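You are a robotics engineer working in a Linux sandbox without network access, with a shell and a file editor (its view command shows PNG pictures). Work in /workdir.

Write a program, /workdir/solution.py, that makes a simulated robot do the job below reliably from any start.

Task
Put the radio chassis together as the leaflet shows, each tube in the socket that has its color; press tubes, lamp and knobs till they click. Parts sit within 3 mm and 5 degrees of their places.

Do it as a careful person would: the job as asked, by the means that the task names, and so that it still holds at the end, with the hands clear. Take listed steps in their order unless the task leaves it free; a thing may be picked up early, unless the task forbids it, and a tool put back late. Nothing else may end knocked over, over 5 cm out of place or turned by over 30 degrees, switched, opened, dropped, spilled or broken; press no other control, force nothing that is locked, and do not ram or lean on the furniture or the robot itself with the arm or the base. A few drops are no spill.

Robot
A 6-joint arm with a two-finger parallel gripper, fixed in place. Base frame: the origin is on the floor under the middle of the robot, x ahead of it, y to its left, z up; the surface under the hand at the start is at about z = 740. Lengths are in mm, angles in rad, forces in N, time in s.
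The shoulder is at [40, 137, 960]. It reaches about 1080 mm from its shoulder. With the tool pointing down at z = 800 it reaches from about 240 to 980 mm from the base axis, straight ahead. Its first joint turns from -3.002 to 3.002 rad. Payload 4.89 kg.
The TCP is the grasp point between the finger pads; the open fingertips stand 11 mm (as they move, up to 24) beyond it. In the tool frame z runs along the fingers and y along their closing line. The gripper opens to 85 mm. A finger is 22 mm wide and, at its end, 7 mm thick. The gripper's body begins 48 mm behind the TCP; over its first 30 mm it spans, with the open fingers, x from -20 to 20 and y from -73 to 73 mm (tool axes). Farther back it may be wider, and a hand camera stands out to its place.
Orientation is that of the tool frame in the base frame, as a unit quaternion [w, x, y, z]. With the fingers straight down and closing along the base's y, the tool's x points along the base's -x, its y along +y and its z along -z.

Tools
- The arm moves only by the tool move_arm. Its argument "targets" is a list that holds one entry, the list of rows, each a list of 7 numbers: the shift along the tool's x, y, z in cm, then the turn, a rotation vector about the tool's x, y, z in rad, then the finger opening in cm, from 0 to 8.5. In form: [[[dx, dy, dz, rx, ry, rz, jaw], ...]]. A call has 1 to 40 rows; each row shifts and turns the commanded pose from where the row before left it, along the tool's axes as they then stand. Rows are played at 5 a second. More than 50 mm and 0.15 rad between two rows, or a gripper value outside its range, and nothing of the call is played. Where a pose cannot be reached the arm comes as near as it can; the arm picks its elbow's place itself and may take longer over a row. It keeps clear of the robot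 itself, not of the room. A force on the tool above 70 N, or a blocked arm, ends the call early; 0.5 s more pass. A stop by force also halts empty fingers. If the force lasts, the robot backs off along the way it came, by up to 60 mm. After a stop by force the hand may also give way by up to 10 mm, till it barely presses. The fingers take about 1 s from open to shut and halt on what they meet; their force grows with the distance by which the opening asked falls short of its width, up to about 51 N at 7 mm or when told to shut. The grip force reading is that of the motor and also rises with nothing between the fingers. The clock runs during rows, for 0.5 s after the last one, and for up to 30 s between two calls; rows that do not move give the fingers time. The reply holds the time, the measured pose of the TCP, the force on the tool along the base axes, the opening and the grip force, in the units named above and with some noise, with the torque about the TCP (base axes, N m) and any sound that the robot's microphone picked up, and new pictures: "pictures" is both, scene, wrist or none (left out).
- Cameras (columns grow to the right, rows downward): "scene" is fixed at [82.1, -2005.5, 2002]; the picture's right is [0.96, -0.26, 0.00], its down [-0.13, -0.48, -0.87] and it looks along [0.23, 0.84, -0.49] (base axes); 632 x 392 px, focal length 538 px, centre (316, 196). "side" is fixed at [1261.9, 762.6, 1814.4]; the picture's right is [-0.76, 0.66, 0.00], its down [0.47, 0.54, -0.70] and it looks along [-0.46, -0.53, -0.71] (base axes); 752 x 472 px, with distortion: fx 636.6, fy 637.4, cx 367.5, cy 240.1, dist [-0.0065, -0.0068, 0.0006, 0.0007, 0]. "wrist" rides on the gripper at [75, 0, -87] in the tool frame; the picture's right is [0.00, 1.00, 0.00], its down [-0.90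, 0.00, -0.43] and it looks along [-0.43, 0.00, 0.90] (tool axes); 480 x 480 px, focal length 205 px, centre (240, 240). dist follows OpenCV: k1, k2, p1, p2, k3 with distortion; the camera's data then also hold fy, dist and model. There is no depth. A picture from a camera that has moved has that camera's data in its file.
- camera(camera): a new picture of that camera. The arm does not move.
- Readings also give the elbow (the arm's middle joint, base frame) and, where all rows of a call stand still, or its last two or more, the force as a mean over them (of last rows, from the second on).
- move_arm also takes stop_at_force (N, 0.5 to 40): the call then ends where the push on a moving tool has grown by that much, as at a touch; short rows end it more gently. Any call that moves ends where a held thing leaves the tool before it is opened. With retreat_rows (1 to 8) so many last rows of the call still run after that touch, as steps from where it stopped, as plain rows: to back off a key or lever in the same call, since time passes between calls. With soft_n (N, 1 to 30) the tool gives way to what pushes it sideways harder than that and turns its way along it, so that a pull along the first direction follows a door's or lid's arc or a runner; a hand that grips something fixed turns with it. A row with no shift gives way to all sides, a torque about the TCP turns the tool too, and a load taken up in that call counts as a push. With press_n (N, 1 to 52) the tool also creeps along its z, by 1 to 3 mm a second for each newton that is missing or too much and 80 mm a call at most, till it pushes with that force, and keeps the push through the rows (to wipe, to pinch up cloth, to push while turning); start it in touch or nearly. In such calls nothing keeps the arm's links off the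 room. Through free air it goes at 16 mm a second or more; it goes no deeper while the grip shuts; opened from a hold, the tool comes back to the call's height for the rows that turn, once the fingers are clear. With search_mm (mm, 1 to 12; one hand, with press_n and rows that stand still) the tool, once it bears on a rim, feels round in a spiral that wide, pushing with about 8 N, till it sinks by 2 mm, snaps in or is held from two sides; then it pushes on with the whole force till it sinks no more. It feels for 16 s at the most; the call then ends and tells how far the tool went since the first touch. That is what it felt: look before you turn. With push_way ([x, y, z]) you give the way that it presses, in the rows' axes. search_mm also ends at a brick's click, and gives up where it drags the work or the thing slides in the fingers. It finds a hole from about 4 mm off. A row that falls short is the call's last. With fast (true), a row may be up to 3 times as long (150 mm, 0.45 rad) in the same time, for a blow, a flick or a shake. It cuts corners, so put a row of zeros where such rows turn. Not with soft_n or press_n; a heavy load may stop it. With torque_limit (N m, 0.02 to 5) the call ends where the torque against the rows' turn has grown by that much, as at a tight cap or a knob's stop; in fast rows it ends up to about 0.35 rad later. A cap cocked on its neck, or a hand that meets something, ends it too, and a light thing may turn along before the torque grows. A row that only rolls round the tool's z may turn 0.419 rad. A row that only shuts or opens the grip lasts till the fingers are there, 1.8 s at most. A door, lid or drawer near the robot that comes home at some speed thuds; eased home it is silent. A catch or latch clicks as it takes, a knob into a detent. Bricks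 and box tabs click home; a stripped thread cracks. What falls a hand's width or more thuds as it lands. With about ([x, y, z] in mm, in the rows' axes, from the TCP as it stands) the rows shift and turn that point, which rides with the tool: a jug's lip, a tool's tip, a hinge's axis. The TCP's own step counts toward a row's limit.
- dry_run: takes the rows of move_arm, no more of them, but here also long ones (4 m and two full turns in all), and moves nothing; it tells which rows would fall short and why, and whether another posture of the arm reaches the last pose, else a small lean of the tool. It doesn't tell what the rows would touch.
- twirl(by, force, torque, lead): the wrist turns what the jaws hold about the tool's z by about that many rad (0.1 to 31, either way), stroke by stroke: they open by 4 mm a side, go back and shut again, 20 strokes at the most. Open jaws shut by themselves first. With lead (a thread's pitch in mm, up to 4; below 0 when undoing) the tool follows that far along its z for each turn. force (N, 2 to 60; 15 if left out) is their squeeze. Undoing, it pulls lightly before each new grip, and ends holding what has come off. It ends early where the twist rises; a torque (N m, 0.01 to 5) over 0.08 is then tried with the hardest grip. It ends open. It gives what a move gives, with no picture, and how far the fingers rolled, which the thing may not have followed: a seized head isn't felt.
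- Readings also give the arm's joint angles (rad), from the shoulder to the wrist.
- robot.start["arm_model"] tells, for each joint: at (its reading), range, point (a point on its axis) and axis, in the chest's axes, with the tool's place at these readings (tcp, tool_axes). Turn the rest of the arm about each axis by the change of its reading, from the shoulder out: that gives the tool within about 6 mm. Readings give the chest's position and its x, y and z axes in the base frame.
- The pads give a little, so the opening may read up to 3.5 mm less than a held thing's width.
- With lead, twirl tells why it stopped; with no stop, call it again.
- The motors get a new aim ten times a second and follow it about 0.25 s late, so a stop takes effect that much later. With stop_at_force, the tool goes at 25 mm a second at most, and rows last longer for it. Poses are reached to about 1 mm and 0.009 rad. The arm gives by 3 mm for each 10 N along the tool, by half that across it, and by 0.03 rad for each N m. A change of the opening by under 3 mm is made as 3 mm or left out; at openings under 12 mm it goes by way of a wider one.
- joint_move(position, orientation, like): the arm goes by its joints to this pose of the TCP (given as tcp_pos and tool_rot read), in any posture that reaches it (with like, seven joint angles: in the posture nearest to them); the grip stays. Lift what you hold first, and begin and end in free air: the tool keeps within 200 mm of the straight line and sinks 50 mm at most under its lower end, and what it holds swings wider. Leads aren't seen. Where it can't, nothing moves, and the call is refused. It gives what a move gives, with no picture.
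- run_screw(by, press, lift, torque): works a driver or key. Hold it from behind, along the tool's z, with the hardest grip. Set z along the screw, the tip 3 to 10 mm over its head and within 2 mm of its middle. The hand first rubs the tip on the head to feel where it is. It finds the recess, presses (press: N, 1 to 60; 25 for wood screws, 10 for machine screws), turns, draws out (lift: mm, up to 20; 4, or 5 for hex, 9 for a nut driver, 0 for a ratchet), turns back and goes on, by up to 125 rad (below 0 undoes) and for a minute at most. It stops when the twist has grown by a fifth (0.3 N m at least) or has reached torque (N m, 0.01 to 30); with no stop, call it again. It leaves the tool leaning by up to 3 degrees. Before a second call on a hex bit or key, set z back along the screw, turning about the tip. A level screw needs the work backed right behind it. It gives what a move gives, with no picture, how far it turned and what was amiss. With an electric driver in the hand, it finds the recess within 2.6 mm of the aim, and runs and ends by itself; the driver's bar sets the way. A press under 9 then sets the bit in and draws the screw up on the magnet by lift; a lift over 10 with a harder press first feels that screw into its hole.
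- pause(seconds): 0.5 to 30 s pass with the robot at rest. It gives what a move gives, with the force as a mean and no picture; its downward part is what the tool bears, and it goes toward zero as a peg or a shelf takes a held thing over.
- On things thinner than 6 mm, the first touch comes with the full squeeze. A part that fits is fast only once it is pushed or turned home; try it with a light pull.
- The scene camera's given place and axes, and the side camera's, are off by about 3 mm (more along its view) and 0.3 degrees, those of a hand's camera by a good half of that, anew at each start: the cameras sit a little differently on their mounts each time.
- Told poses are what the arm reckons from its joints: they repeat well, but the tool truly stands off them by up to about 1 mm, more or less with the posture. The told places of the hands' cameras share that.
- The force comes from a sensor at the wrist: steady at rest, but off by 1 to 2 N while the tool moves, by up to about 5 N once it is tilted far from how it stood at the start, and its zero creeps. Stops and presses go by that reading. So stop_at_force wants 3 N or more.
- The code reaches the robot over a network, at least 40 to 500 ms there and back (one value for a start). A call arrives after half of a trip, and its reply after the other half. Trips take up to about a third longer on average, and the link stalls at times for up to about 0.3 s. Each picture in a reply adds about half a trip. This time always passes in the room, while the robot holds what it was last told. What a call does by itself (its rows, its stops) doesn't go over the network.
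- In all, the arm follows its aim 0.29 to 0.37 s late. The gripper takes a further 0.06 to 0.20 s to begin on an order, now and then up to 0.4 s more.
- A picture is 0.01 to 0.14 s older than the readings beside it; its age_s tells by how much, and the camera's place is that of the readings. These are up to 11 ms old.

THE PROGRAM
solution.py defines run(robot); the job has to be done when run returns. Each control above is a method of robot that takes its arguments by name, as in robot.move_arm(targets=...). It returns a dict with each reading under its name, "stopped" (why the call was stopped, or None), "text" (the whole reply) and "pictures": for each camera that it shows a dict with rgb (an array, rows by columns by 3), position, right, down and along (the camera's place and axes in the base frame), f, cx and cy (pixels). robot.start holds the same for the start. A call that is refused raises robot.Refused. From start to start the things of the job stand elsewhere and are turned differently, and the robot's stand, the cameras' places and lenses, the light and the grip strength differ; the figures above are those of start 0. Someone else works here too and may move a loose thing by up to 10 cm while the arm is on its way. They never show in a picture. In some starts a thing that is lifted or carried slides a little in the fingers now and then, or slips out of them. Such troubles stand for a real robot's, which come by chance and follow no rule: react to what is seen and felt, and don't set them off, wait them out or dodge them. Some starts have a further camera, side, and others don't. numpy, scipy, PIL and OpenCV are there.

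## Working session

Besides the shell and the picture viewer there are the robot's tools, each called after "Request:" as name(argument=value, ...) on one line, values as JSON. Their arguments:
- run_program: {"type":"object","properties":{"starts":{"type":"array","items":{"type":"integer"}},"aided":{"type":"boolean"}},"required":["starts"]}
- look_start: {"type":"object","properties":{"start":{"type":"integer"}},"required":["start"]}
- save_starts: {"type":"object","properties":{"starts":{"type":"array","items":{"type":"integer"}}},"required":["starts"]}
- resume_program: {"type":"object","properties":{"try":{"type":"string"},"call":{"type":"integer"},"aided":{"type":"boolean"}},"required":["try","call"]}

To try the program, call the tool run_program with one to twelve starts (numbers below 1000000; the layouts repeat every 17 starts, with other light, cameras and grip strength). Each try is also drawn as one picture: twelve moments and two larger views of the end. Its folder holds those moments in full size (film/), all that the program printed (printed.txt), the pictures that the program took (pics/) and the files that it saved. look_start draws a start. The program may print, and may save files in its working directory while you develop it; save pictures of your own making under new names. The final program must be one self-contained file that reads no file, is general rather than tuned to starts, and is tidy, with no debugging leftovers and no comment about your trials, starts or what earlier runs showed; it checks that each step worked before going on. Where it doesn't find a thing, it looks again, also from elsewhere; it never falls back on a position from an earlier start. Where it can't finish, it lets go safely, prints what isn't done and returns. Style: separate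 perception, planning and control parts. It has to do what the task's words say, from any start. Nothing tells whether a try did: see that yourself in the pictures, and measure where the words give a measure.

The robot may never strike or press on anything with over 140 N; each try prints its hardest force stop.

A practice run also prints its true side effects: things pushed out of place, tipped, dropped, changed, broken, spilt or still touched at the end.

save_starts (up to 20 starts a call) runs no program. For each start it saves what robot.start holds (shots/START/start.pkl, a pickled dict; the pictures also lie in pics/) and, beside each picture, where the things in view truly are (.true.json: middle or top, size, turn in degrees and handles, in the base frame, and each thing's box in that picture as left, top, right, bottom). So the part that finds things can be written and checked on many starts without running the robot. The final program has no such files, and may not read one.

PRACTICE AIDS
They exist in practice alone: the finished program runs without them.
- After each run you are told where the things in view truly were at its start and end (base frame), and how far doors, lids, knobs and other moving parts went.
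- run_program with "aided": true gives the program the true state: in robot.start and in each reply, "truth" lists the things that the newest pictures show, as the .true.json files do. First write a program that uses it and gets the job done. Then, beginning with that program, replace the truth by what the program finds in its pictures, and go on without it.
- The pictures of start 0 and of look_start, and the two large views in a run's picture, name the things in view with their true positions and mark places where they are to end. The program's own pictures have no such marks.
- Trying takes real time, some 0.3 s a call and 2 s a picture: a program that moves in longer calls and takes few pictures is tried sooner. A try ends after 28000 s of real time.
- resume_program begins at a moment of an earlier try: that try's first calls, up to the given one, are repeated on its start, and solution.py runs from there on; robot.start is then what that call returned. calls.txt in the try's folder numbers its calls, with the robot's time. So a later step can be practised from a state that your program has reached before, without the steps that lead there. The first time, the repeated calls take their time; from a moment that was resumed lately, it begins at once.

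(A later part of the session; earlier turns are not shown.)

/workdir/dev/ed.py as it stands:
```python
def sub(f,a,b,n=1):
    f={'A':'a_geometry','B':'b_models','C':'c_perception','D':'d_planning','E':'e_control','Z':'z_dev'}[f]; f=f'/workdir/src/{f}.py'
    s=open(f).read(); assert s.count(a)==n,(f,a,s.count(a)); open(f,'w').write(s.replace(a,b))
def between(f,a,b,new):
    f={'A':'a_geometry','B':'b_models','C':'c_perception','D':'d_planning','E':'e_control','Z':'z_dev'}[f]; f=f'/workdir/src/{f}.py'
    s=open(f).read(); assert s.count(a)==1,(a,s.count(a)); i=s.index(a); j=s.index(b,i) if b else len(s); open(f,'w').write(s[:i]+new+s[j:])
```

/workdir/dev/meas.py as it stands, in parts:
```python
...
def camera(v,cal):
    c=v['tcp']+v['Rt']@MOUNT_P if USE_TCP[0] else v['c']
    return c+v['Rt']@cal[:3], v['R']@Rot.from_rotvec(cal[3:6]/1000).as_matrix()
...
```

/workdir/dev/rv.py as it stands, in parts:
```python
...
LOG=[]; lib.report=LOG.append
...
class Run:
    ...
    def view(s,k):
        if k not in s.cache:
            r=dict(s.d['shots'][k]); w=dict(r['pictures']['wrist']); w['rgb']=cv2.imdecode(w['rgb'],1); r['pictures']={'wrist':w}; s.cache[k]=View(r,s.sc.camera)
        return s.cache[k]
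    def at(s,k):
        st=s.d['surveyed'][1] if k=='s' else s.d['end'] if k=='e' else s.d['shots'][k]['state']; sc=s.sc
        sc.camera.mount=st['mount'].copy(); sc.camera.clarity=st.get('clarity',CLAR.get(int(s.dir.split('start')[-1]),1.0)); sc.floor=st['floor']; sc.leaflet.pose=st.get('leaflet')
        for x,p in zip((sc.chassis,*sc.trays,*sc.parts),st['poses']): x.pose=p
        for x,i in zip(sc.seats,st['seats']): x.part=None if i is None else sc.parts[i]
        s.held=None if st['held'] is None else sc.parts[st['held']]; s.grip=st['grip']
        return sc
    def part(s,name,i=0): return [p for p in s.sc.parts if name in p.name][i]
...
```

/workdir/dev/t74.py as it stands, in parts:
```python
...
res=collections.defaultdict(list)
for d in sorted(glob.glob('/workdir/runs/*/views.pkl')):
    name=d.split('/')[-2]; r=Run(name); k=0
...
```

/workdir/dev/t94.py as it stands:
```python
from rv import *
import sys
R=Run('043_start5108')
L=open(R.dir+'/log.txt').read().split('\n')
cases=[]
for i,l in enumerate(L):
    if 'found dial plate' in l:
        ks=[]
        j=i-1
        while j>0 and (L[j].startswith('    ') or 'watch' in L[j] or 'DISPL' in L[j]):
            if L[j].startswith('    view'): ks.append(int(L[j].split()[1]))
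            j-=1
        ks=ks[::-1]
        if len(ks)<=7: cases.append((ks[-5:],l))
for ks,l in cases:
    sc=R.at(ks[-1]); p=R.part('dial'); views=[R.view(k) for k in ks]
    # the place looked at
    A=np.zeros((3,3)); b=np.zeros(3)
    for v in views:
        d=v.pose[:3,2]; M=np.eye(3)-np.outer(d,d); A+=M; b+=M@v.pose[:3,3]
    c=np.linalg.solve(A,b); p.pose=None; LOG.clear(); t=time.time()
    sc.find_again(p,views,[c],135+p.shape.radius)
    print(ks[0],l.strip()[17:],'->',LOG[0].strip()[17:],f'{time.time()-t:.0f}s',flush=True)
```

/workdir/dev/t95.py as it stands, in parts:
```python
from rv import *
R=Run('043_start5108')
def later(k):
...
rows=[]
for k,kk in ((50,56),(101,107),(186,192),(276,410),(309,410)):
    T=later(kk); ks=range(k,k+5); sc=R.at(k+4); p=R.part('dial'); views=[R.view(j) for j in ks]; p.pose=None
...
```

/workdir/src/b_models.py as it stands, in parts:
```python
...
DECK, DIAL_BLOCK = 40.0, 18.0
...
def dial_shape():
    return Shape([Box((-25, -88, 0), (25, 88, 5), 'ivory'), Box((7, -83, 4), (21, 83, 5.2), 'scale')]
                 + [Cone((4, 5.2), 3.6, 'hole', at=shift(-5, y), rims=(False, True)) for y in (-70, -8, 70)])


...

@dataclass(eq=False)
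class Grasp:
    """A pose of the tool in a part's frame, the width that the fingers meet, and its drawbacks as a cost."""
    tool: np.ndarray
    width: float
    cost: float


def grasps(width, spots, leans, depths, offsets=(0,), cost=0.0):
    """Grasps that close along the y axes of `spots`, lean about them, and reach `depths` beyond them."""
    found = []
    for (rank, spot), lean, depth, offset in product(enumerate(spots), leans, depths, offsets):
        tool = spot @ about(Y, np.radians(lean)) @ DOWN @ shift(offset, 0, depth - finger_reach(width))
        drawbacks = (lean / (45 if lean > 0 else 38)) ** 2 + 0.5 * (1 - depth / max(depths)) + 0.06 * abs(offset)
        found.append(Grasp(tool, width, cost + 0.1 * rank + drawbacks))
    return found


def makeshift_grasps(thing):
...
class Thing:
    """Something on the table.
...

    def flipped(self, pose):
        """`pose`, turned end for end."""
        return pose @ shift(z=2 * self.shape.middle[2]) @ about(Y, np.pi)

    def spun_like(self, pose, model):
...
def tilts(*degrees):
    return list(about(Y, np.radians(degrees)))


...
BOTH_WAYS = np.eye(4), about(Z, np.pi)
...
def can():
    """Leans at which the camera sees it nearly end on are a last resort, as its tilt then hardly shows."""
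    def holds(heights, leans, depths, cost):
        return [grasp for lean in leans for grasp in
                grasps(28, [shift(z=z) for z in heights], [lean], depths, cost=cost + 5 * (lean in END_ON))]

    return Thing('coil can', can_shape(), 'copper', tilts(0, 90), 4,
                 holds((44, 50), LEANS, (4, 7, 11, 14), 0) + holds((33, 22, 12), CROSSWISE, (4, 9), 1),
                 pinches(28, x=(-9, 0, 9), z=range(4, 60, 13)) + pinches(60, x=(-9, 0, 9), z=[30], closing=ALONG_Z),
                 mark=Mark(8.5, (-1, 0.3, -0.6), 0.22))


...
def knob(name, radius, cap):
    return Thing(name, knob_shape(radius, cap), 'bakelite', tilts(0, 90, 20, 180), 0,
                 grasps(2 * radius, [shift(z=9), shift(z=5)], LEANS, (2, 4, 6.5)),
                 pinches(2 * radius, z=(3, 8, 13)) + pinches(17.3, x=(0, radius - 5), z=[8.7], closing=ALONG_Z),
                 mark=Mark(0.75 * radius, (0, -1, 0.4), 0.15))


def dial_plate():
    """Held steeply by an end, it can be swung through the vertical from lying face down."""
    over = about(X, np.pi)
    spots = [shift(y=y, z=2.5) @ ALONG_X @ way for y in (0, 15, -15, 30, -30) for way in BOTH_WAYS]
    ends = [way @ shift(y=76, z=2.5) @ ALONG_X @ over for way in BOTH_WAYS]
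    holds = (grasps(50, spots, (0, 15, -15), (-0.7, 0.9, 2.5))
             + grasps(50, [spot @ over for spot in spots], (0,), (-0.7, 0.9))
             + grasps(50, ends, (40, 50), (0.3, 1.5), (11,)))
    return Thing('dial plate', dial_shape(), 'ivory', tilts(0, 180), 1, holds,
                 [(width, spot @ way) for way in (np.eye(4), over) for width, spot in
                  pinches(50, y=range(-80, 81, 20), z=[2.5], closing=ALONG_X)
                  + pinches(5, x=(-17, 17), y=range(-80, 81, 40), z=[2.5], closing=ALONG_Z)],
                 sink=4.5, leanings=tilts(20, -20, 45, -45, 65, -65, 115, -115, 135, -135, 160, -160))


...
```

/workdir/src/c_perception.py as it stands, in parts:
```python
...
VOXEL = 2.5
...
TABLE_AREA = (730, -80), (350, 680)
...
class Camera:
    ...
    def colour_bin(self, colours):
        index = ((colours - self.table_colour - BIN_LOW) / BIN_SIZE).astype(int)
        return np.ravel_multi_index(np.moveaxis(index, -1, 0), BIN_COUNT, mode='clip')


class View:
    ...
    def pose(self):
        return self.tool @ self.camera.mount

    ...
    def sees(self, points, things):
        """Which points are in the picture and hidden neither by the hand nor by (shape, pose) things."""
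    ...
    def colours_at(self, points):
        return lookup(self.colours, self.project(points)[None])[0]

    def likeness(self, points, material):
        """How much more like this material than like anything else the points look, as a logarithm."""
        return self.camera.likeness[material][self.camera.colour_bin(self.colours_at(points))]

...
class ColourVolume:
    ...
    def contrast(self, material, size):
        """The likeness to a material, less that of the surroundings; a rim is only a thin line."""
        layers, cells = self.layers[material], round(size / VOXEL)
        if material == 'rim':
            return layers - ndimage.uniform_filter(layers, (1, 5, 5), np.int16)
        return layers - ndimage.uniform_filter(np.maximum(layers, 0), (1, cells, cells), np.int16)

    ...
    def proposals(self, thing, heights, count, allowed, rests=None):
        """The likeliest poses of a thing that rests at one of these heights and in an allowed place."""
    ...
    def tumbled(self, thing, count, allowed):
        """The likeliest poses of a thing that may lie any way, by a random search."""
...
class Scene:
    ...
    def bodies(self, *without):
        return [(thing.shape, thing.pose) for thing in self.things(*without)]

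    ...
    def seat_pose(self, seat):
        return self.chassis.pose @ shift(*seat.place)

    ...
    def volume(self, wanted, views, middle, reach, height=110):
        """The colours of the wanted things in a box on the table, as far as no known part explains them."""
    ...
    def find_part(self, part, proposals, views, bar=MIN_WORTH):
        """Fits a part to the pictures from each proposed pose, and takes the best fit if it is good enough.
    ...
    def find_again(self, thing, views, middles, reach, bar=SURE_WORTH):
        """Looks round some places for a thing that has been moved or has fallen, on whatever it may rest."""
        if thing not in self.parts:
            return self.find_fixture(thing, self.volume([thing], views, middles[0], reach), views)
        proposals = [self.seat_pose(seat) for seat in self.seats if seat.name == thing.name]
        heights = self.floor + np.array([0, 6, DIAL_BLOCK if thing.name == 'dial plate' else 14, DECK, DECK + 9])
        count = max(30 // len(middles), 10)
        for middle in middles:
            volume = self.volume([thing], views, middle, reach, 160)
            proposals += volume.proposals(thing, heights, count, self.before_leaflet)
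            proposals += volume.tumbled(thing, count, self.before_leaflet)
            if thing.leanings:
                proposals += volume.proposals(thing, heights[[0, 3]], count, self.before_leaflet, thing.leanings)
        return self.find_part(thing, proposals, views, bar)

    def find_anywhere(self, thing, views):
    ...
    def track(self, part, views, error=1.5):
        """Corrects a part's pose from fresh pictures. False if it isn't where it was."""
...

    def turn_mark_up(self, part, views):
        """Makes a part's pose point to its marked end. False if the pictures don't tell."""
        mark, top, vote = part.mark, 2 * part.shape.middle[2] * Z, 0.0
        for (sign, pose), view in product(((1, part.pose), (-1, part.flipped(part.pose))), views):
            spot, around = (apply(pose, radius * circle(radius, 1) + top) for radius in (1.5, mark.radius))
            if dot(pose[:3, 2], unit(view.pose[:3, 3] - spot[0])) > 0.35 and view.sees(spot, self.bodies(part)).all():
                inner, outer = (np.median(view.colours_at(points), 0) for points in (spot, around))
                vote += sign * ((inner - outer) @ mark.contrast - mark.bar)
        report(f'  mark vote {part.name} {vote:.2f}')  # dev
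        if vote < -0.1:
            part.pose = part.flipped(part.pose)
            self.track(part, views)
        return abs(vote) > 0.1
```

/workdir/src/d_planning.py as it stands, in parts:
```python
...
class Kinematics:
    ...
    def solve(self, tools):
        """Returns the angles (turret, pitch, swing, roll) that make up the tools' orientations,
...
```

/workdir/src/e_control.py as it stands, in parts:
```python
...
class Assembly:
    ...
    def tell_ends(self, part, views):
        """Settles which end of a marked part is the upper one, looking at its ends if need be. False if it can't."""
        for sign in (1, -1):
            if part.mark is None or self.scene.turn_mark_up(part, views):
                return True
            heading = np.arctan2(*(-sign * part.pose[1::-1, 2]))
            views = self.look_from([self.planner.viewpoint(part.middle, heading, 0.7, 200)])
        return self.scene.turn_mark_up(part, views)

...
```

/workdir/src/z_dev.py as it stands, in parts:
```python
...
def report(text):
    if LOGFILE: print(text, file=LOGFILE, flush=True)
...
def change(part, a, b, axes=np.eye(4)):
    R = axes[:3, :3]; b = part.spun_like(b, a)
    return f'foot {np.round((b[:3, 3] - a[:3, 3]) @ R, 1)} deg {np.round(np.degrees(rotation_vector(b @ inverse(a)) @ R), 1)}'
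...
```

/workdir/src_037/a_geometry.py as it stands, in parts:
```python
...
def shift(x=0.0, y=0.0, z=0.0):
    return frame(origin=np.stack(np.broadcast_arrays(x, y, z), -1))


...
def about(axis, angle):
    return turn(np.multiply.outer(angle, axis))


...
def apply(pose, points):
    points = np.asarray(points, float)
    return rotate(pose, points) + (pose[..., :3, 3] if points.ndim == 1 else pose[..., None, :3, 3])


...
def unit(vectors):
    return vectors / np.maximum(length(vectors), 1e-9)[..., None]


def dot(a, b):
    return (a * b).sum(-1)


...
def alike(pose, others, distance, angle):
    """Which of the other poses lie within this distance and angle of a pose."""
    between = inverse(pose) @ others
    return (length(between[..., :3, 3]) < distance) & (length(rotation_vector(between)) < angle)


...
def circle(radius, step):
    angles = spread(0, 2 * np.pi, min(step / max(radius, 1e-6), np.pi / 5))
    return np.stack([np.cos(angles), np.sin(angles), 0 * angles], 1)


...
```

View /workdir/v.png

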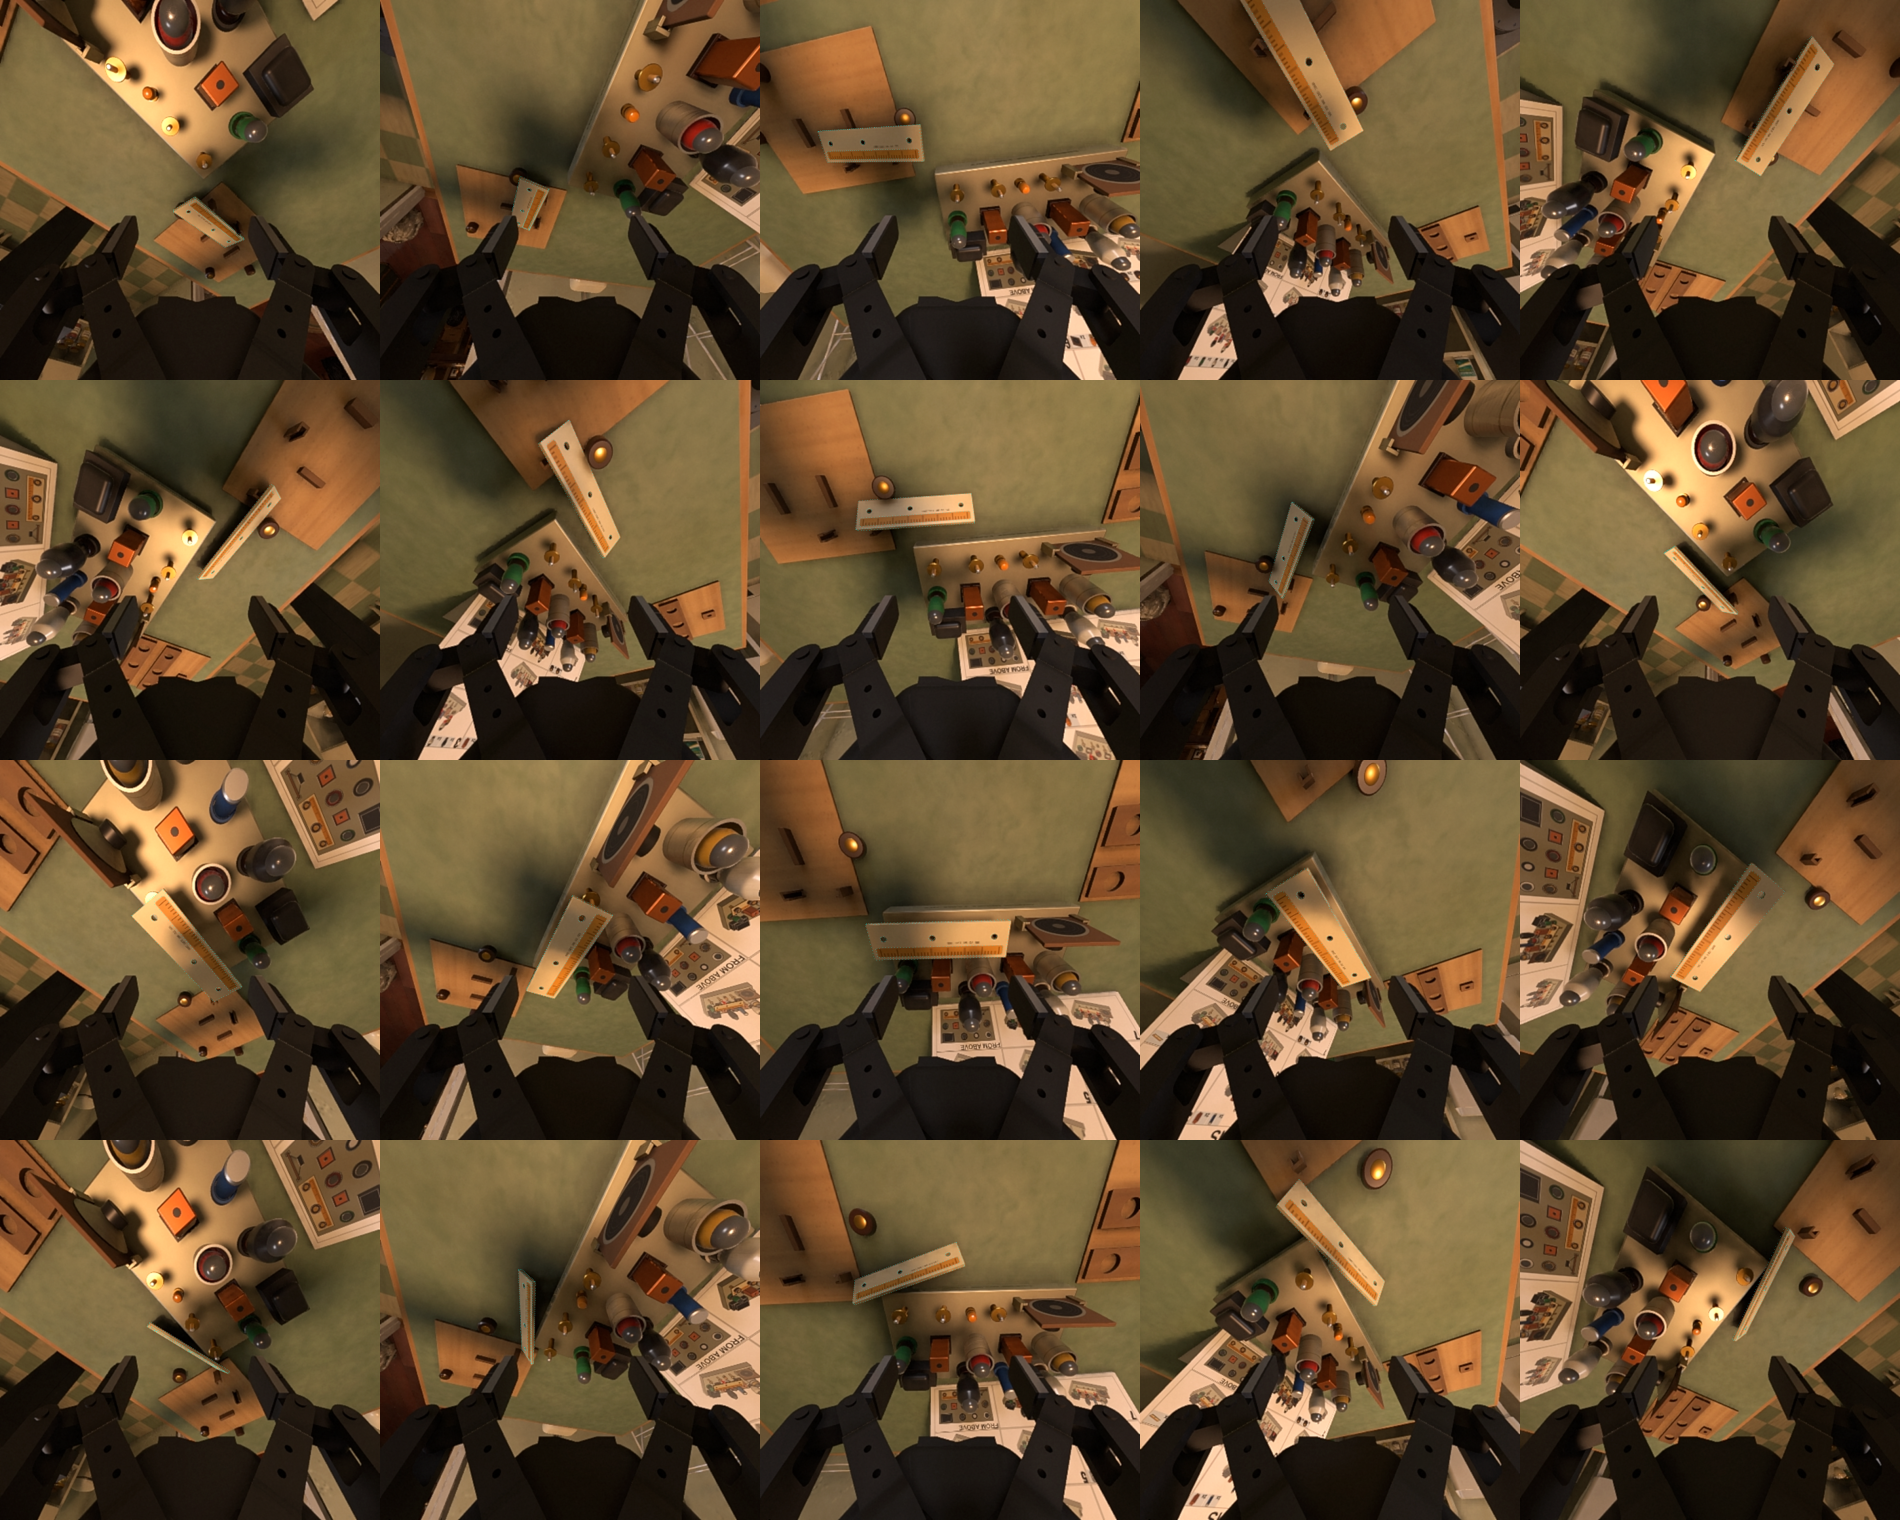

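```bash
cd /workdir/dev; cat > t96.py <<'EOF'
from rv import *
R=Run('043_start5108')
def later(k):
    p=R.part('dial'); i=R.sc.parts.index(p)
    for j in range(k,R.n):
        T=R.d['shots'][j]['state']['poses'][3+i]
        if T is not None: return T
rows=[]
for k,kk in ((50,56),(101,107),(276,410)):
    T=later(kk); ks=range(k,k+5); sc=R.at(k+4); p=R.part('dial'); views=[R.view(j) for j in ks]; p.pose=None
    A=np.zeros((3,3)); b=np.zeros(3)
    for v in views:
        d=v.pose[:3,2]; M=np.eye(3)-np.outer(d,d); A+=M; b+=M@v.pose[:3,3]
    c=np.linalg.solve(A,b)
    got=[]; sc.find_part=lambda part,props,views,bar: got.extend(props)
    sc.find_again(p,views,[c],135+p.shape.radius); del sc.find_part
    vol=sc.volume([p],views,c,135+p.shape.radius,160)
    z=int((apply(T,p.shape.middle)[2]-sc.floor)/VOXEL)
    ims=[np.clip(128+1.5*vol.contrast(n,2*p.shape.radius)[z].astype(float),0,255).astype(np.uint8) for n in ('ivory','scale')]
    ims=[cv2.cvtColor(cv2.resize(i,None,fx=2.5,fy=2.5),cv2.COLOR_GRAY2BGR) for i in ims]; im=ims[0].copy()
    def draw(im,q,col):
        P=apply(q,[(-25,-88,5),(25,-88,5),(25,88,5),(-25,88,5)]); cv2.polylines(im,[(P[:,:2]-vol.low[:2]).astype(np.int32)],True,col,1)
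    for i,q in enumerate(got): draw(im,q,[(255,0,0),(0,0,255),(255,0,255)][min(2,max(i-1,0)//30)])
    for i in ims+[im]: draw(i,T,(0,255,0))
    v=views[2]; L=np.clip(128+40*v.camera.likeness['ivory'][v.camera.colour_bin(v.colours)],0,255).astype(np.uint8)
    rows.append(np.hstack(ims+[im,cv2.resize(cv2.cvtColor(L,cv2.COLOR_GRAY2BGR),im.shape[1::-1])]))
    f=apply(T,p.shape.points[(p.shape.colours=='ivory')&(p.shape.normals[:,2]>.5)]); print(k,[np.median(v.colours_at(f),0)-v.camera.table_colour for v in views])
cv2.imwrite('/workdir/v.png',np.vstack(rows))
EOF
python t96.py
```

```text
50 [array([0.14, 0.01, 0.27], dtype=float32), array([ 0.12,  0.07, -0.01], dtype=float32), array([0.08, 0.11, 0.02], dtype=float32), array([0.14, 0.03, 0.18], dtype=float32), array([0.14, 0.03, 0.34], dtype=float32)]
101 [array([0.12, 0.07, 0.53], dtype=float32), array([0.12, 0.06, 0.53], dtype=float32), array([0.09, 0.17, 0.42], dtype=float32), array([ 0.03,  0.19, -0.01], dtype=float32), array([0.12, 0.06, 0.51], dtype=float32)]
276 [array([0.1 , 0.06, 0.3 ], dtype=float32), array([0.05, 0.17, 0.09], dtype=float32), array([0.07, 0.15, 0.08], dtype=float32), array([0.1 , 0.08, 0.49], dtype=float32), array([0.13, 0.05, 0.29], dtype=float32)]
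```

View /workdir/v.png

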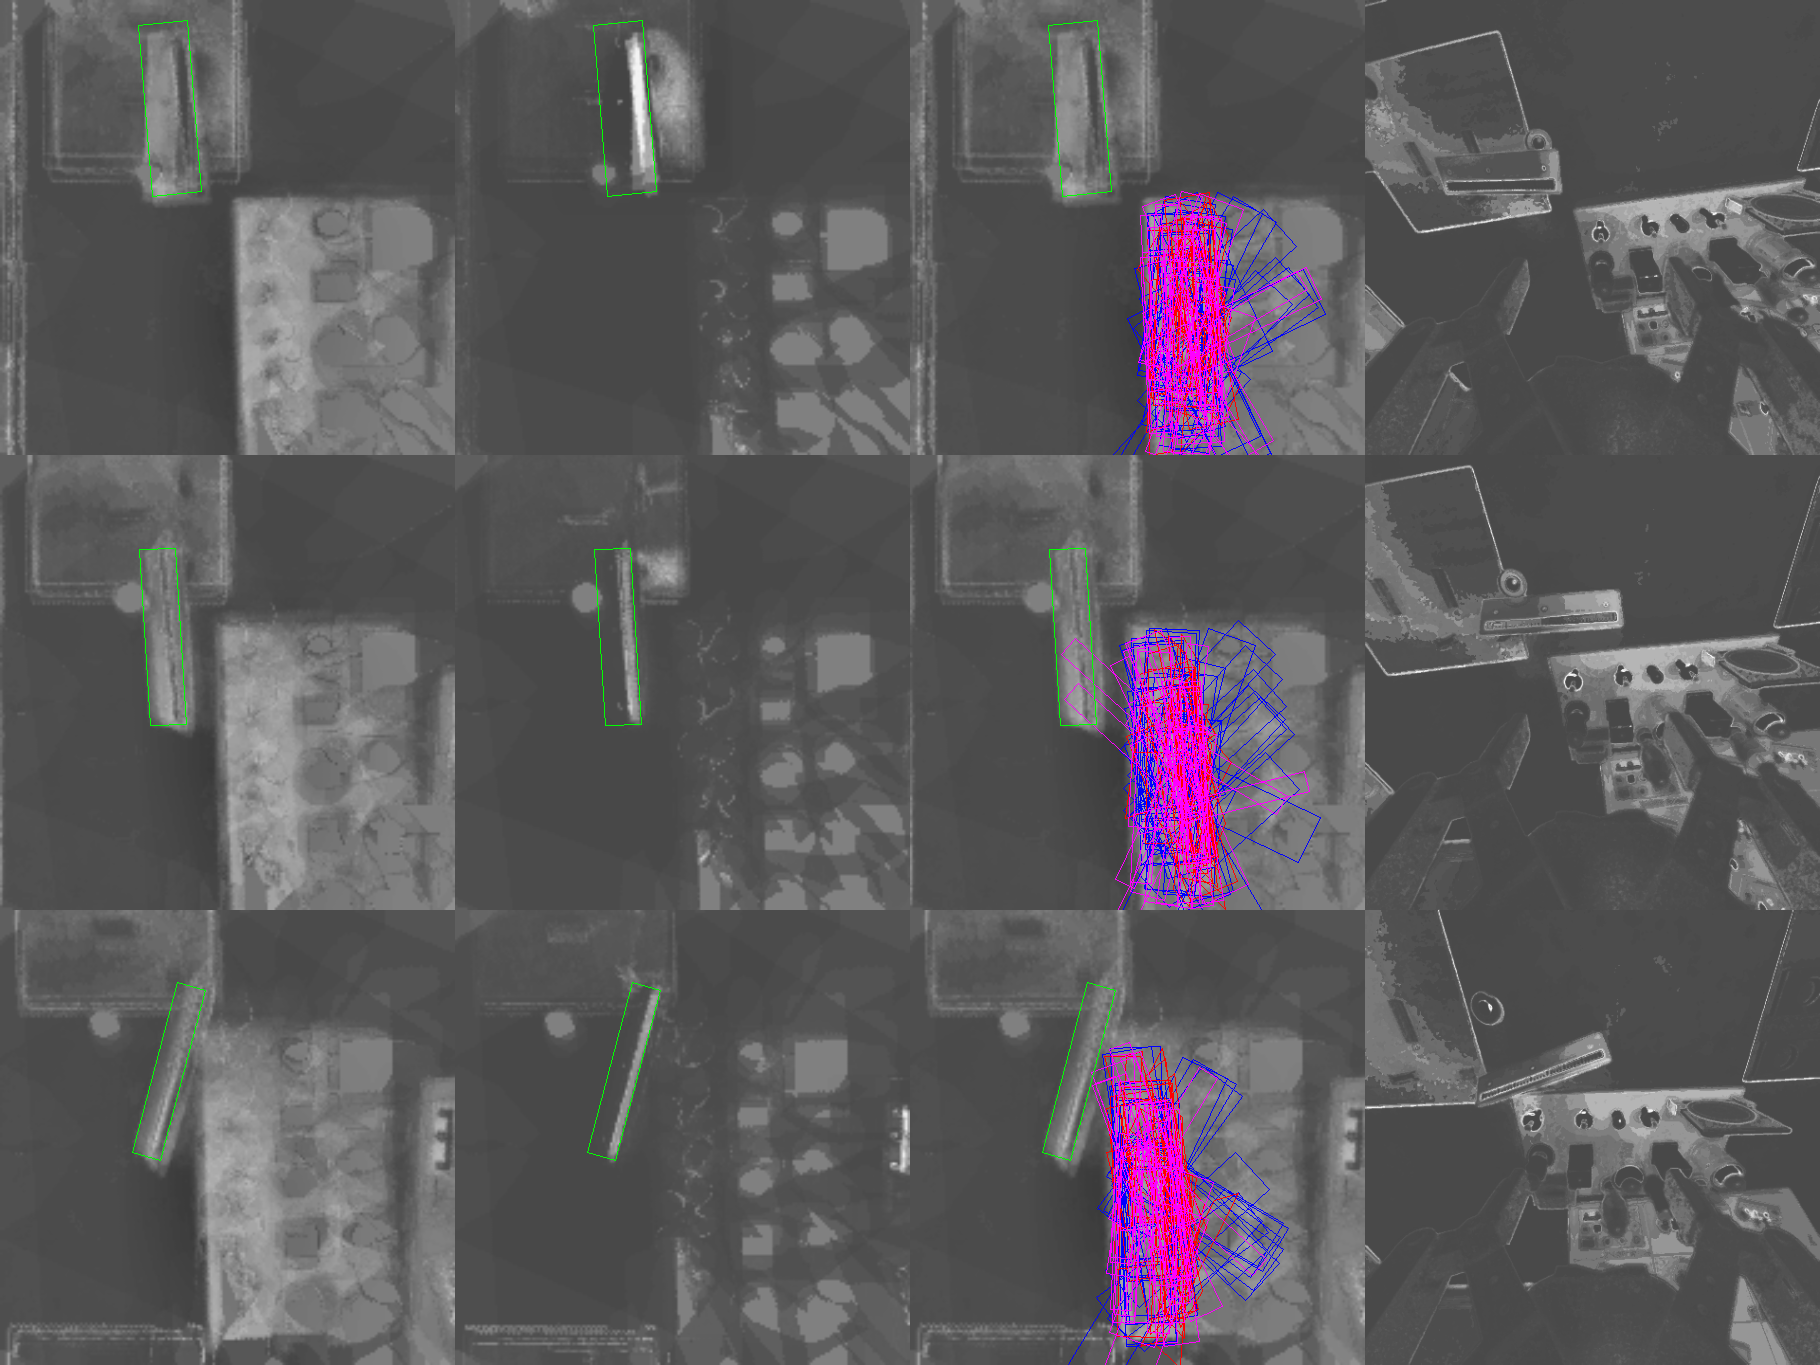

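```bash
cd /workdir/dev; cat > p5.py <<'EOF'
from ed import *
between('C',"        heights = self.floor + np.array([0, 6, DIAL_BLOCK if","        return self.find_part(thing, proposals, views, bar)",'''        heights = self.floor + np.array([0, 6, DIAL_BLOCK if thing.name == 'dial plate' else 14, DECK, DECK + 9])
        count = max(24 // len(middles), 8)
        for middle in middles:
            volume = self.volume([thing], views, middle, reach, 160)
            proposals += volume.proposals(thing, heights[:3], count, self.beside_chassis)
            proposals += volume.proposals(thing, heights[3:], count, self.before_leaflet)
            proposals += volume.tumbled(thing, count, self.before_leaflet)
            if thing.leanings:
                proposals += volume.proposals(thing, heights[:2], count, self.beside_chassis, thing.leanings)
''')
sub('B',"dial_shape(), 'ivory', tilts","dial_shape(), 'scale', tilts")
EOF
python p5.py; python t94.py
```

```text
11 0.89 [711.3 -90.  742.2] tilt 178.8 az 20 yaw 1.9 -> 0.89 [711.3 -90.  742.2] tilt 178.8 az 20 yaw -178.1 8s
21 0.93 [670.4  20.4 743.2] tilt 179.2 az -160 yaw -157.1 -> 0.93 [670.4  20.4 743.3] tilt 179.1 az -160 yaw -157.1 10s
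33 0.92 [673.1  11.7 743.4] tilt 0.2 az 172 yaw 148.8 -> 0.92 [673.1  11.7 743.4] tilt 0.3 az 171 yaw 148.8 10s
50 0.70 none -> 0.79 [ 692.9 -238.5  771.7] tilt 14.3 az -123 yaw -6.4 10s
93 0.87 [ 660.1 -304.4  760.2] tilt 0.4 az -27 yaw -0.3 -> 0.87 [ 660.1 -304.4  760. ] tilt 0.3 az -29 yaw -0.3 9s
101 0.70 none -> 0.70 none 9s
139 0.93 [649.8 -24.6 743.1] tilt 0.3 az 166 yaw -41.5 -> 0.93 [649.7 -24.7 743. ] tilt 0.2 az -177 yaw -41.5 10s
152 0.94 [677.2 -47.8 743.1] tilt 0.3 az 180 yaw -42.1 -> 0.94 [677.2 -47.8 743.1] tilt 0.4 az 166 yaw -42.2 11s
169 0.83 [ 659.7 -302.4  760.5] tilt 0.5 az -142 yaw -0.0 -> 0.84 [ 659.7 -302.4  760.5] tilt 1.5 az -8 yaw 0.0 9s
186 0.70 none -> 0.70 [781.2 -60.8 834.5] tilt 0.3 az -153 yaw -1.8 10s
229 0.80 [ 665.  -293.4  760. ] tilt 0.4 az 157 yaw 0.2 -> 0.80 [ 664.9 -293.3  760.4] tilt 1.6 az 4 yaw 0.2 9s
246 0.84 [ 670.8 -279.2  760.6] tilt 0.9 az 11 yaw -0.1 -> 0.84 [ 670.8 -279.2  760.5] tilt 0.7 az 20 yaw -0.1 10s
254 0.90 [ 671.2 -278.2  760.7] tilt 1.6 az -6 yaw -0.1 -> 0.90 [ 671.2 -278.3  760.8] tilt 1.8 az -6 yaw -0.1 9s
276 0.70 none -> 0.70 none 9s
309 0.70 none -> 0.74 [ 729.7 -109.1  764.9] tilt 55.1 az -166 yaw 17.6 9s
340 0.70 none -> 0.70 none 9s
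371 0.70 none -> 0.73 [ 729.8 -109.1  764.6] tilt 54.8 az -166 yaw 17.8 10s
404 0.70 none -> 0.71 [ 729.9 -109.   764.6] tilt 54.8 az -166 yaw 17.3 9s
439 0.93 [ 723.5 -111.3  745.7] tilt 1.9 az 96 yaw 5.5 -> 0.92 [ 723.5 -111.2  745.7] tilt 1.9 az 89 yaw 5.5 10s
462 0.89 [ 679.2 -262.5  760.7] tilt 0.3 az 65 yaw 0.8 -> 0.89 [ 679.2 -262.5  760.7] tilt 0.3 az 62 yaw 0.8 10s
478 0.90 [ 688.7 -200.3  753.5] tilt 7.0 az 96 yaw -27.0 -> 0.90 [ 688.7 -200.3  753.4] tilt 7.0 az 96 yaw -27.0 10s
495 0.88 [ 660.3 -304.5  760.7] tilt 0.3 az -42 yaw -0.3 -> 0.88 [ 660.3 -304.5  760.6] tilt 0.4 az -154 yaw -0.3 9s
```

```bash
cd /workdir/dev; cat fin.py; sed 's/p.pose=None; LOG.clear()/p.pose=None; p.leanings=[]; LOG.clear()/' t94.py > t97.py; python t97.py | grep none; ls -d ../runs/03[0-9]_*
```

```text
"""views of a final-build run, from its saved pictures"""
from lib import *
import lib, json
LOG=[]; lib.report=LOG.append
class Final:
    def __init__(s,name):
        s.dir=sorted(glob.glob(f'/workdir/runs/*{name}'))[-1]; n=s.dir.split('start')[-1]
        s.start=pickle.load(open(f'/workdir/shots/{n}/start.pkl','rb')); s.sc=Scene(s.start); s.cache={}
        s.ks=[int(f.split('/')[-1][:3]) for f in sorted(glob.glob(s.dir+'/pics/*wrist.png'))][1:]
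        s.pl=Planner(s.sc,s.start)
    def view(s,k,width=85):
        if k not in s.cache:
            w=json.load(open(f'{s.dir}/pics/{k:03d}_wrist.json')); w['rgb']=cv2.imread(f'{s.dir}/pics/{k:03d}_wrist.png')[...,::-1].copy()
            tool=camera_pose(w)@inverse(s.sc.camera.told)
            s.cache[k]=View(dict(pictures={'wrist':w},tcp_pos=tool[:3,3],gripper_width=width),s.sc.camera)
        return s.cache[k]
    def survey(s):
        sc=s.sc; n=len(s.pl.overview(270,220)); vs=[s.view(k) for k in s.ks[:n+21]]
        sc.camera.learn_light(vs[:n]); sc.find_anywhere(sc.chassis,vs[:n]); sc.calibrate(vs[:n+7]); sc.find_leaflet(vs[:n+7])
        vol=sc.volume(sc.trays,vs[:n+7],*TABLE_AREA,40)
        for t in sc.trays: sc.find_fixture(t,vol,vs[:n+7])
        sc.find_parts(vs)
        for t in sc.things(sc.chassis,*sc.parts): t.pose=sc.fit_tray(t,t.pose,vs).pose
    def part(s,name,i=0): return [p for p in s.sc.parts if name in p.name][i]
    def keep(s):
        sc=s.sc; pickle.dump((sc.camera.mount,sc.camera.clarity,sc.floor,sc.leaflet.pose,[x.pose for x in (sc.chassis,*sc.trays,*sc.parts)]),open(s.dir.split('/')[-1]+'.pkl','wb'))
    def load(s):
        sc=s.sc; sc.camera.learn_light([s.view(k) for k in s.ks[:9]])
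        sc.camera.mount,sc.camera.clarity,sc.floor,sc.leaflet.pose,poses=pickle.load(open(s.dir.split('/')[-1]+'.pkl','rb'))
        for x,p in zip((sc.chassis,*sc.trays,*sc.parts),poses): x.pose=p
    def seat_steps(s,n):
        for seat in sum(s.sc.steps[:n],[]):
            p=[p for p in s.sc.loose_parts() if p.name==seat.name][0]; seat.part=p; p.pose=s.sc.seat_pose(seat)
50 0.70 none -> 0.79 [ 692.9 -238.5  771.7] tilt 14.3 az -123 yaw -6.4 7s
101 0.70 none -> 0.70 none 6s
186 0.70 none -> 0.70 [781.2 -60.8 834.5] tilt 0.3 az -153 yaw -1.8 7s
276 0.70 none -> 0.70 none 7s
309 0.70 none -> 0.74 [ 729.7 -109.1  764.9] tilt 55.1 az -166 yaw 17.6 7s
340 0.70 none -> 0.70 none 7s
371 0.70 none -> 0.70 none 7s
404 0.70 none -> 0.71 [ 730.  -109.   764.6] tilt 54.7 az -166 yaw 17.3 7s
../runs/030_start4013
../runs/030_start4017
../runs/030_start4026
../runs/030_start4028
../runs/032_start4013
../runs/032_start4017
../runs/032_start4020
../runs/032_start4023
../runs/033_start4023
../runs/034_start4023
../runs/035_start4023
../runs/036_start3011
../runs/036_start3013
../runs/036_start4023
../runs/036_start4026
../runs/037_start5101
../runs/037_start5104
../runs/037_start5109
../runs/037_start5111
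../runs/038_start5102
../runs/038_start5105
../runs/038_start5113
../runs/038_start5115
../runs/039_start5103
../runs/039_start5107
../runs/039_start5108
../runs/039_start5114
```

```bash
cd /workdir/dev; sed -i 's/(309,410))/(309,410),(340,410))/' t95.py; python t95.py
```

```text
50 5 support 0.68 n 1315 rate 0.80 colour 1.15 foot [-0.3 -0.7 -0.8] deg [-0.4 -0.4 -0.1] False False
   looked at [ 749.33 -120.47  836.57] plate [ 693.19 -237.99  772.16]
   97 [(5, 4, 49), (12, 15, 30), (21, 15, 36), (26, 15, 1), (26, 19, 80)]
101 5 support 0.66 n 1441 rate 0.69 colour 0.31 foot [-0.1 -0.3 -0.5] deg [ 0.2 -0.3 -0.2] False False
   looked at [765.15 -90.33 836.47] plate [ 703.44 -135.19  763.66]
   97 [(5, 22, 73), (44, 22, 84), (38, 97, 87), (69, 72, 94), (34, 139, 23)]
186 5 support 0.57 n 1457 rate 0.71 colour 1.38 foot [ 0.6  0.  -0.6] deg [ 0.1 -1.8 -0. ] False False
   looked at [787.05 -45.93 836.77] plate [780.86 -60.82 834.58]
   97 [(24, 0, 0), (7, 31, 49), (50, 5, 41), (57, 1, 30), (15, 49, 50)]
276 5 support 0.67 n 1415 rate 0.72 colour 0.48 foot [-0.5 -0.2 -1. ] deg [-0.4  0.3 -0. ] False False
   looked at [785.45 -44.64 837.21] plate [ 729.91 -109.02  764.73]
   97 [(100, 58, 0), (100, 62, 65), (3, 170, 79), (8, 170, 83), (51, 129, 20)]
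309 5 support 0.67 n 1466 rate 0.73 colour 0.59 foot [-0.1 -0.2 -0. ] deg [-0.3  0.3  0.1] False False
   looked at [729.95 -97.02 836.4 ] plate [ 729.91 -109.02  764.73]
   97 [(2, 10, 73), (6, 17, 51), (23, 10, 76), (3, 55, 23), (60, 11, 78)]
340 5 support 0.63 n 1466 rate 0.69 colour 0.62 foot [-0.1 -0.  -0.4] deg [-0.4  0.5  0.1] False False
   looked at [729.64 -96.89 836.16] plate [ 729.91 -109.02  764.73]
   97 [(2, 10, 73), (6, 8, 50), (6, 10, 76), (41, 10, 80), (4, 55, 17)]
```

```bash
cd /workdir/dev; cat > t98.py <<'EOF'
from rv import *
import os,sys
seen=set()
files=sorted(glob.glob('/workdir/runs/*/views.pkl'),reverse=True)
for f in files[int(sys.argv[1])::2]:
    name=f.split('/')[-2]; n=int(name.split('start')[1])
    if n in seen or int(name[:3])<14: continue
    try:
        R=Run(name); k=R.d['surveyed'][0]
        if k<25: continue
        sc=R.at('s')
    except Exception as e: continue
    seen.add(n); p=R.part('dial'); T=p.pose; views=[R.view(j) for j in range(k)]
    if T is None: continue
    for q in sc.parts: q.pose=None
    LOG.clear(); vol=sc.volume([p],views,*TABLE_AREA)
    props=vol.proposals(p,sc.floor+np.array([DIAL_BLOCK]),14,sc.near_trays)
    rank=[i for i,q in enumerate(props) if alike(T,q,8,.15)]
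    sc.find_part(p,props,views)
    print(name,n%17,rank,LOG[0][18:24],'NONE' if p.pose is None else change(p,T,p.pose),flush=True)
EOF
(timeout 560 python t98.py 0 > o0.txt 2>&1 &  timeout 560 python t98.py 1 > o1.txt 2>&1; wait); cat o0.txt o1.txt
```

```text
036_start4023 11 [0]  1.00  foot [-0. -0.  0.] deg [-0.  0.  0.]
036_start3011 2 [0]  0.97  foot [0. 0. 0.] deg [0. 0. 0.]
032_start4020 8 [0]  1.02  foot [0. 0. 0.] deg [0. 0. 0.]
032_start4013 1 [0]  1.02  foot [-0.2  0.   4.9] deg [  0.5 178.6  -0.2]
027_start3013 4 [0]  1.00  foot [0. 0. 0.] deg [0. 0. 0.]
027_start11 11 [0]  1.10  foot [-0.1  0.   4.9] deg [179.9  -0.1   1.4]
023_start2019 13 [0]  1.04  foot [-0.1 -0.   5. ] deg [ -4.7 179.6   0.2]
020_start518 8 [0]  1.11  foot [-0.2 -0.4  4.8] deg [  0.1 179.1   0.4]
020_start513 3 [0]  0.99  foot [ 0.  0. -0.] deg [0. 0. 0.]
019_start419 11 [0]  0.97  foot [0. 0. 0.] deg [0. 0. 0.]
019_start413 5 [0]  1.07  foot [-0. -0.  0.] deg [0. 0. 0.]
015_start333 10 [0]  1.02  foot [ 0.  0. -0.] deg [0. 0. 0.]
015_start324 1 [0]  1.02  foot [0. 0. 0.] deg [0. 0. 0.]
014_start309 3 [0]  0.96  foot [0. 0. 0.] deg [0. 0. 0.]
014_start306 0 [0]  0.97  foot [0. 0. 0.] deg [0. 0. 0.]
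```

```bash
cd /workdir/dev; cat > p6.py <<'EOF'
from ed import *
between('B','@dataclass\nclass Mark:','@dataclass(eq=False)\nclass Thing:','''@dataclass
class Mark:
    """A patch on a part's upper face. It tells apart the `ways` round in which the outline is the same.

    The colour at its `points` less that at those `beside` it, weighted with `contrast`, comes to over `bar`.
    """
    points: np.ndarray
    beside: np.ndarray
    contrast: tuple
    bar: float
    ways: tuple = (np.eye(4), about(Y, np.pi))


def dot_mark(radius, contrast, bar):
    return Mark(1.5 * circle(1.5, 1), radius * circle(radius, 1), contrast, bar)


''')
sub('B','mark=Mark(8.5,','mark=dot_mark(8.5,')
sub('B','mark=Mark(0.75','mark=dot_mark(0.75')
sub('B','''    def flipped(self, pose):
        """`pose`, turned end for end."""
        return pose @ shift(z=2 * self.shape.middle[2]) @ about(Y, np.pi)
''','''    def flipped(self, pose, way=about(Y, np.pi)):
        """`pose`, turned this way about the middle of the thing's z axis."""
        return pose @ shift(z=self.shape.middle[2]) @ way @ shift(z=-self.shape.middle[2])
''')
sub('B','''    return Thing('dial plate', dial''','''    scale = np.array(list(product((11, 14, 17), range(-20, 21, 4), [0])))
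    mark = Mark(scale, -scale, (1, -1, 0), 0.3, (*BOTH_WAYS, over, over @ BOTH_WAYS[1]))
    return Thing('dial plate', dial''')
sub('B','sink=4.5, leanings=tilts(20, -20, 45, -45, 65, -65, 115, -115, 135, -135, 160, -160))','sink=4.5, mark=mark, leanings=tilts(20, -20, 45, -45, 65, -65, 115, -115, 135, -135, 160, -160))')
between('C','    def turn_mark_up(','','''    def turn_mark_up(self, part, views):
        """Turns a part's pose the way round that its mark shows. False if the pictures don't tell."""
        mark, top = part.mark, 2 * part.shape.middle[2] * Z
        poses, votes = part.flipped(part.pose, np.array(mark.ways)), np.zeros(len(mark.ways))
        for (k, pose), view in product(enumerate(poses), views):
            spot, beside = (apply(pose, points + top) for points in (mark.points, mark.beside))
            if dot(pose[:3, 2], unit(view.pose[:3, 3] - spot[0])) > 0.35 and view.sees(spot, self.bodies(part)).all():
                inner, outer = (np.median(view.colours_at(points), 0) for points in (spot, beside))
                votes[k] += (inner - outer) @ mark.contrast - mark.bar
        report(f'  mark vote {part.name} {votes}')  # dev
        if votes.max() > votes[0] + 0.1:
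            part.pose = poses[votes.argmax()]
            self.track(part, views)
        return np.ptp(votes) > 0.1
''')
sub('E','"""Settles which end of a marked part is the upper one, looking at its ends if need be. False if it can\'t."""','"""Settles which way round a marked part is, looking at its ends if need be. False if it can\'t."""')
EOF
python p6.py; cat > t99.py <<'EOF'
from rv import *
import os,sys
files=sorted(glob.glob('/workdir/runs/*/views.pkl'),reverse=True)
for f in files[int(sys.argv[1])::2]:
    name=f.split('/')[-2]
    if int(name[:3])<14: continue
    try: R=Run(name); L=open(R.dir+'/log.txt').read().split('\n')
    except Exception as e: continue
    out=[]; ks=[]
    for l in L:
        if l.startswith('    view'): ks.append(int(l.split()[1]))
        if l.startswith('PLAN dial') or l.startswith('  SEATED dial') or l.startswith('DRAG'):
            use=ks[-2:] if not l.startswith('  SEATED') else ks[-1:]
            try: sc=R.at(min(use[-1]+1,R.n-1))
            except Exception: continue
            p=R.part('dial')
            if p.pose is None: continue
            if l.startswith('  SEATED'): p.pose=sc.seat_pose(sc.steps[4][0])
            LOG.clear(); down=p.pose[2,2]<0; sc.turn_mark_up(p,[R.view(k) for k in use]); out.append(l.strip()[0]+'d'*int(down)+LOG[0].split('plate ')[1].replace(' ',',').replace(',,',',').replace(',,',','))
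    if out: print(name,*out,flush=True)
EOF
(timeout 560 python t99.py 0 > o0.txt 2>&1 &  timeout 560 python t99.py 1 > o1.txt 2>&1; wait); cat o0.txt o1.txt
```

```text
043_start5108 Dd[,0.,0.,-0.33,-0.87] Pd[,0.,0.,-0.52,-0.68] Pd[,0.,0.,-0.82,-0.38] P[,1.18,-2.38,0.,0.,] S[,0.55,-1.15,0.,0.,] P[,1.42,-2.62,0.,0.,] S[,0.56,-1.16,0.,0.,] P[,1.32,-2.52,0.,0.,] P[,0.83,-2.03,0.,0.,] P[,1.16,-2.36,0.,0.,] P[,1.16,-2.36,0.,0.,] P[,1.26,-2.46,0.,0.,] S[,0.56,-1.16,0.,0.,] P[,1.33,-2.53,0.,0.,] S[,0.55,-1.15,0.,0.,] P[,1.39,-2.59,0.,0.,] S[,0.58,-1.18,0.,0.,] P[,1.34,-2.54,0.,0.,] S[,0.58,-1.18,0.,0.,] P[,1.36,-2.56,0.,0.,] P[,1.18,-2.38,0.,0.,] S[,0.81,-1.41,0.,0.,] D[,0.98,-2.18,0.,0.,] P[,1.22,-2.42,0.,0.,] P[,1.5,-2.7,0.,0.,] S[,0.56,-1.16,0.,0.,] P[,1.33,-2.53,0.,0.,] S[,0.58,-1.18,0.,0.,] P[,1.38,-2.58,0.,0.,] S[,0.54,-1.14,0.,0.,] P[,1.34,-2.54,0.,0.,] S[,0.59,-1.19,0.,0.,]
027_start3025 P[,1.35,-2.55,0.,0.,] S[,0.59,-1.19,0.,0.,]
027_start3010 P[,1.37,-2.57,0.,0.,] S[,0.71,-1.31,0.,0.,]
023_start518 P[,1.38,-2.58,0.,0.,] S[,0.58,-1.18,0.,0.,]
023_start2015 P[,1.41,-2.61,0.,0.,] S[,0.59,-1.19,0.,0.,]
020_start522 P[,1.37,-2.57,0.,0.,] S[,0.62,-1.22,0.,0.,]
020_start517 P[,1.36,-2.56,0.,0.,] S[,0.59,-1.19,0.,0.,]
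019_start424 P[,1.32,-2.52,0.,0.,] S[,0.56,-1.16,0.,0.,]
019_start417 P[,1.45,-2.65,0.,0.,] P[,1.5,-2.7,0.,0.,] P[,1.45,-2.65,0.,0.,] P[,1.44,-2.64,0.,0.,]
015_start337 P[,1.38,-2.58,0.,0.,] P[,1.36,-2.56,0.,0.,] S[,0.57,-1.17,0.,0.,]
015_start329 P[,1.38,-2.58,0.,0.,] P[,1.31,-2.51,0.,0.,] S[,0.6,-1.2,0.,0.,]
014_start308 P[,0.,-2.63,0.,0.,] S[,0.65,-1.25,0.,0.,]
041_start5108 Dd[,0.,0.,-0.88,-0.32] Pd[,0.,0.,-0.69,-0.51] P[,1.2,-2.4,0.,0.,] S[,0.58,-1.18,0.,0.,]
027_start3013 P[,1.47,-2.67,0.,0.,] S[,0.61,-1.21,0.,0.,]
027_start11 P[,1.29,-2.49,0.,0.,] P[,1.28,-2.48,0.,0.,] S[,0.71,-1.31,0.,0.,]
023_start2019 P[,1.39,-2.59,0.,0.,] S[,0.6,-1.2,0.,0.,]
023_start11 P[,1.34,-2.54,0.,0.,] S[,0.73,-1.33,0.,0.,]
020_start513 P[,1.38,-2.58,0.,0.,] S[,0.74,-1.34,0.,0.,]
019_start419 P[,1.35,-2.55,0.,0.,] S[,0.76,-1.36,0.,0.,]
019_start413 P[,1.35,-2.55,0.,0.,] S[,0.57,-1.17,0.,0.,]
015_start333 P[,1.45,-2.65,0.,0.,] P[,1.4,-2.6,0.,0.,] S[,0.73,-1.33,0.,0.,]
014_start309 P[,1.38,-2.58,0.,0.,] S[,0.67,-1.27,0.,0.,]
```

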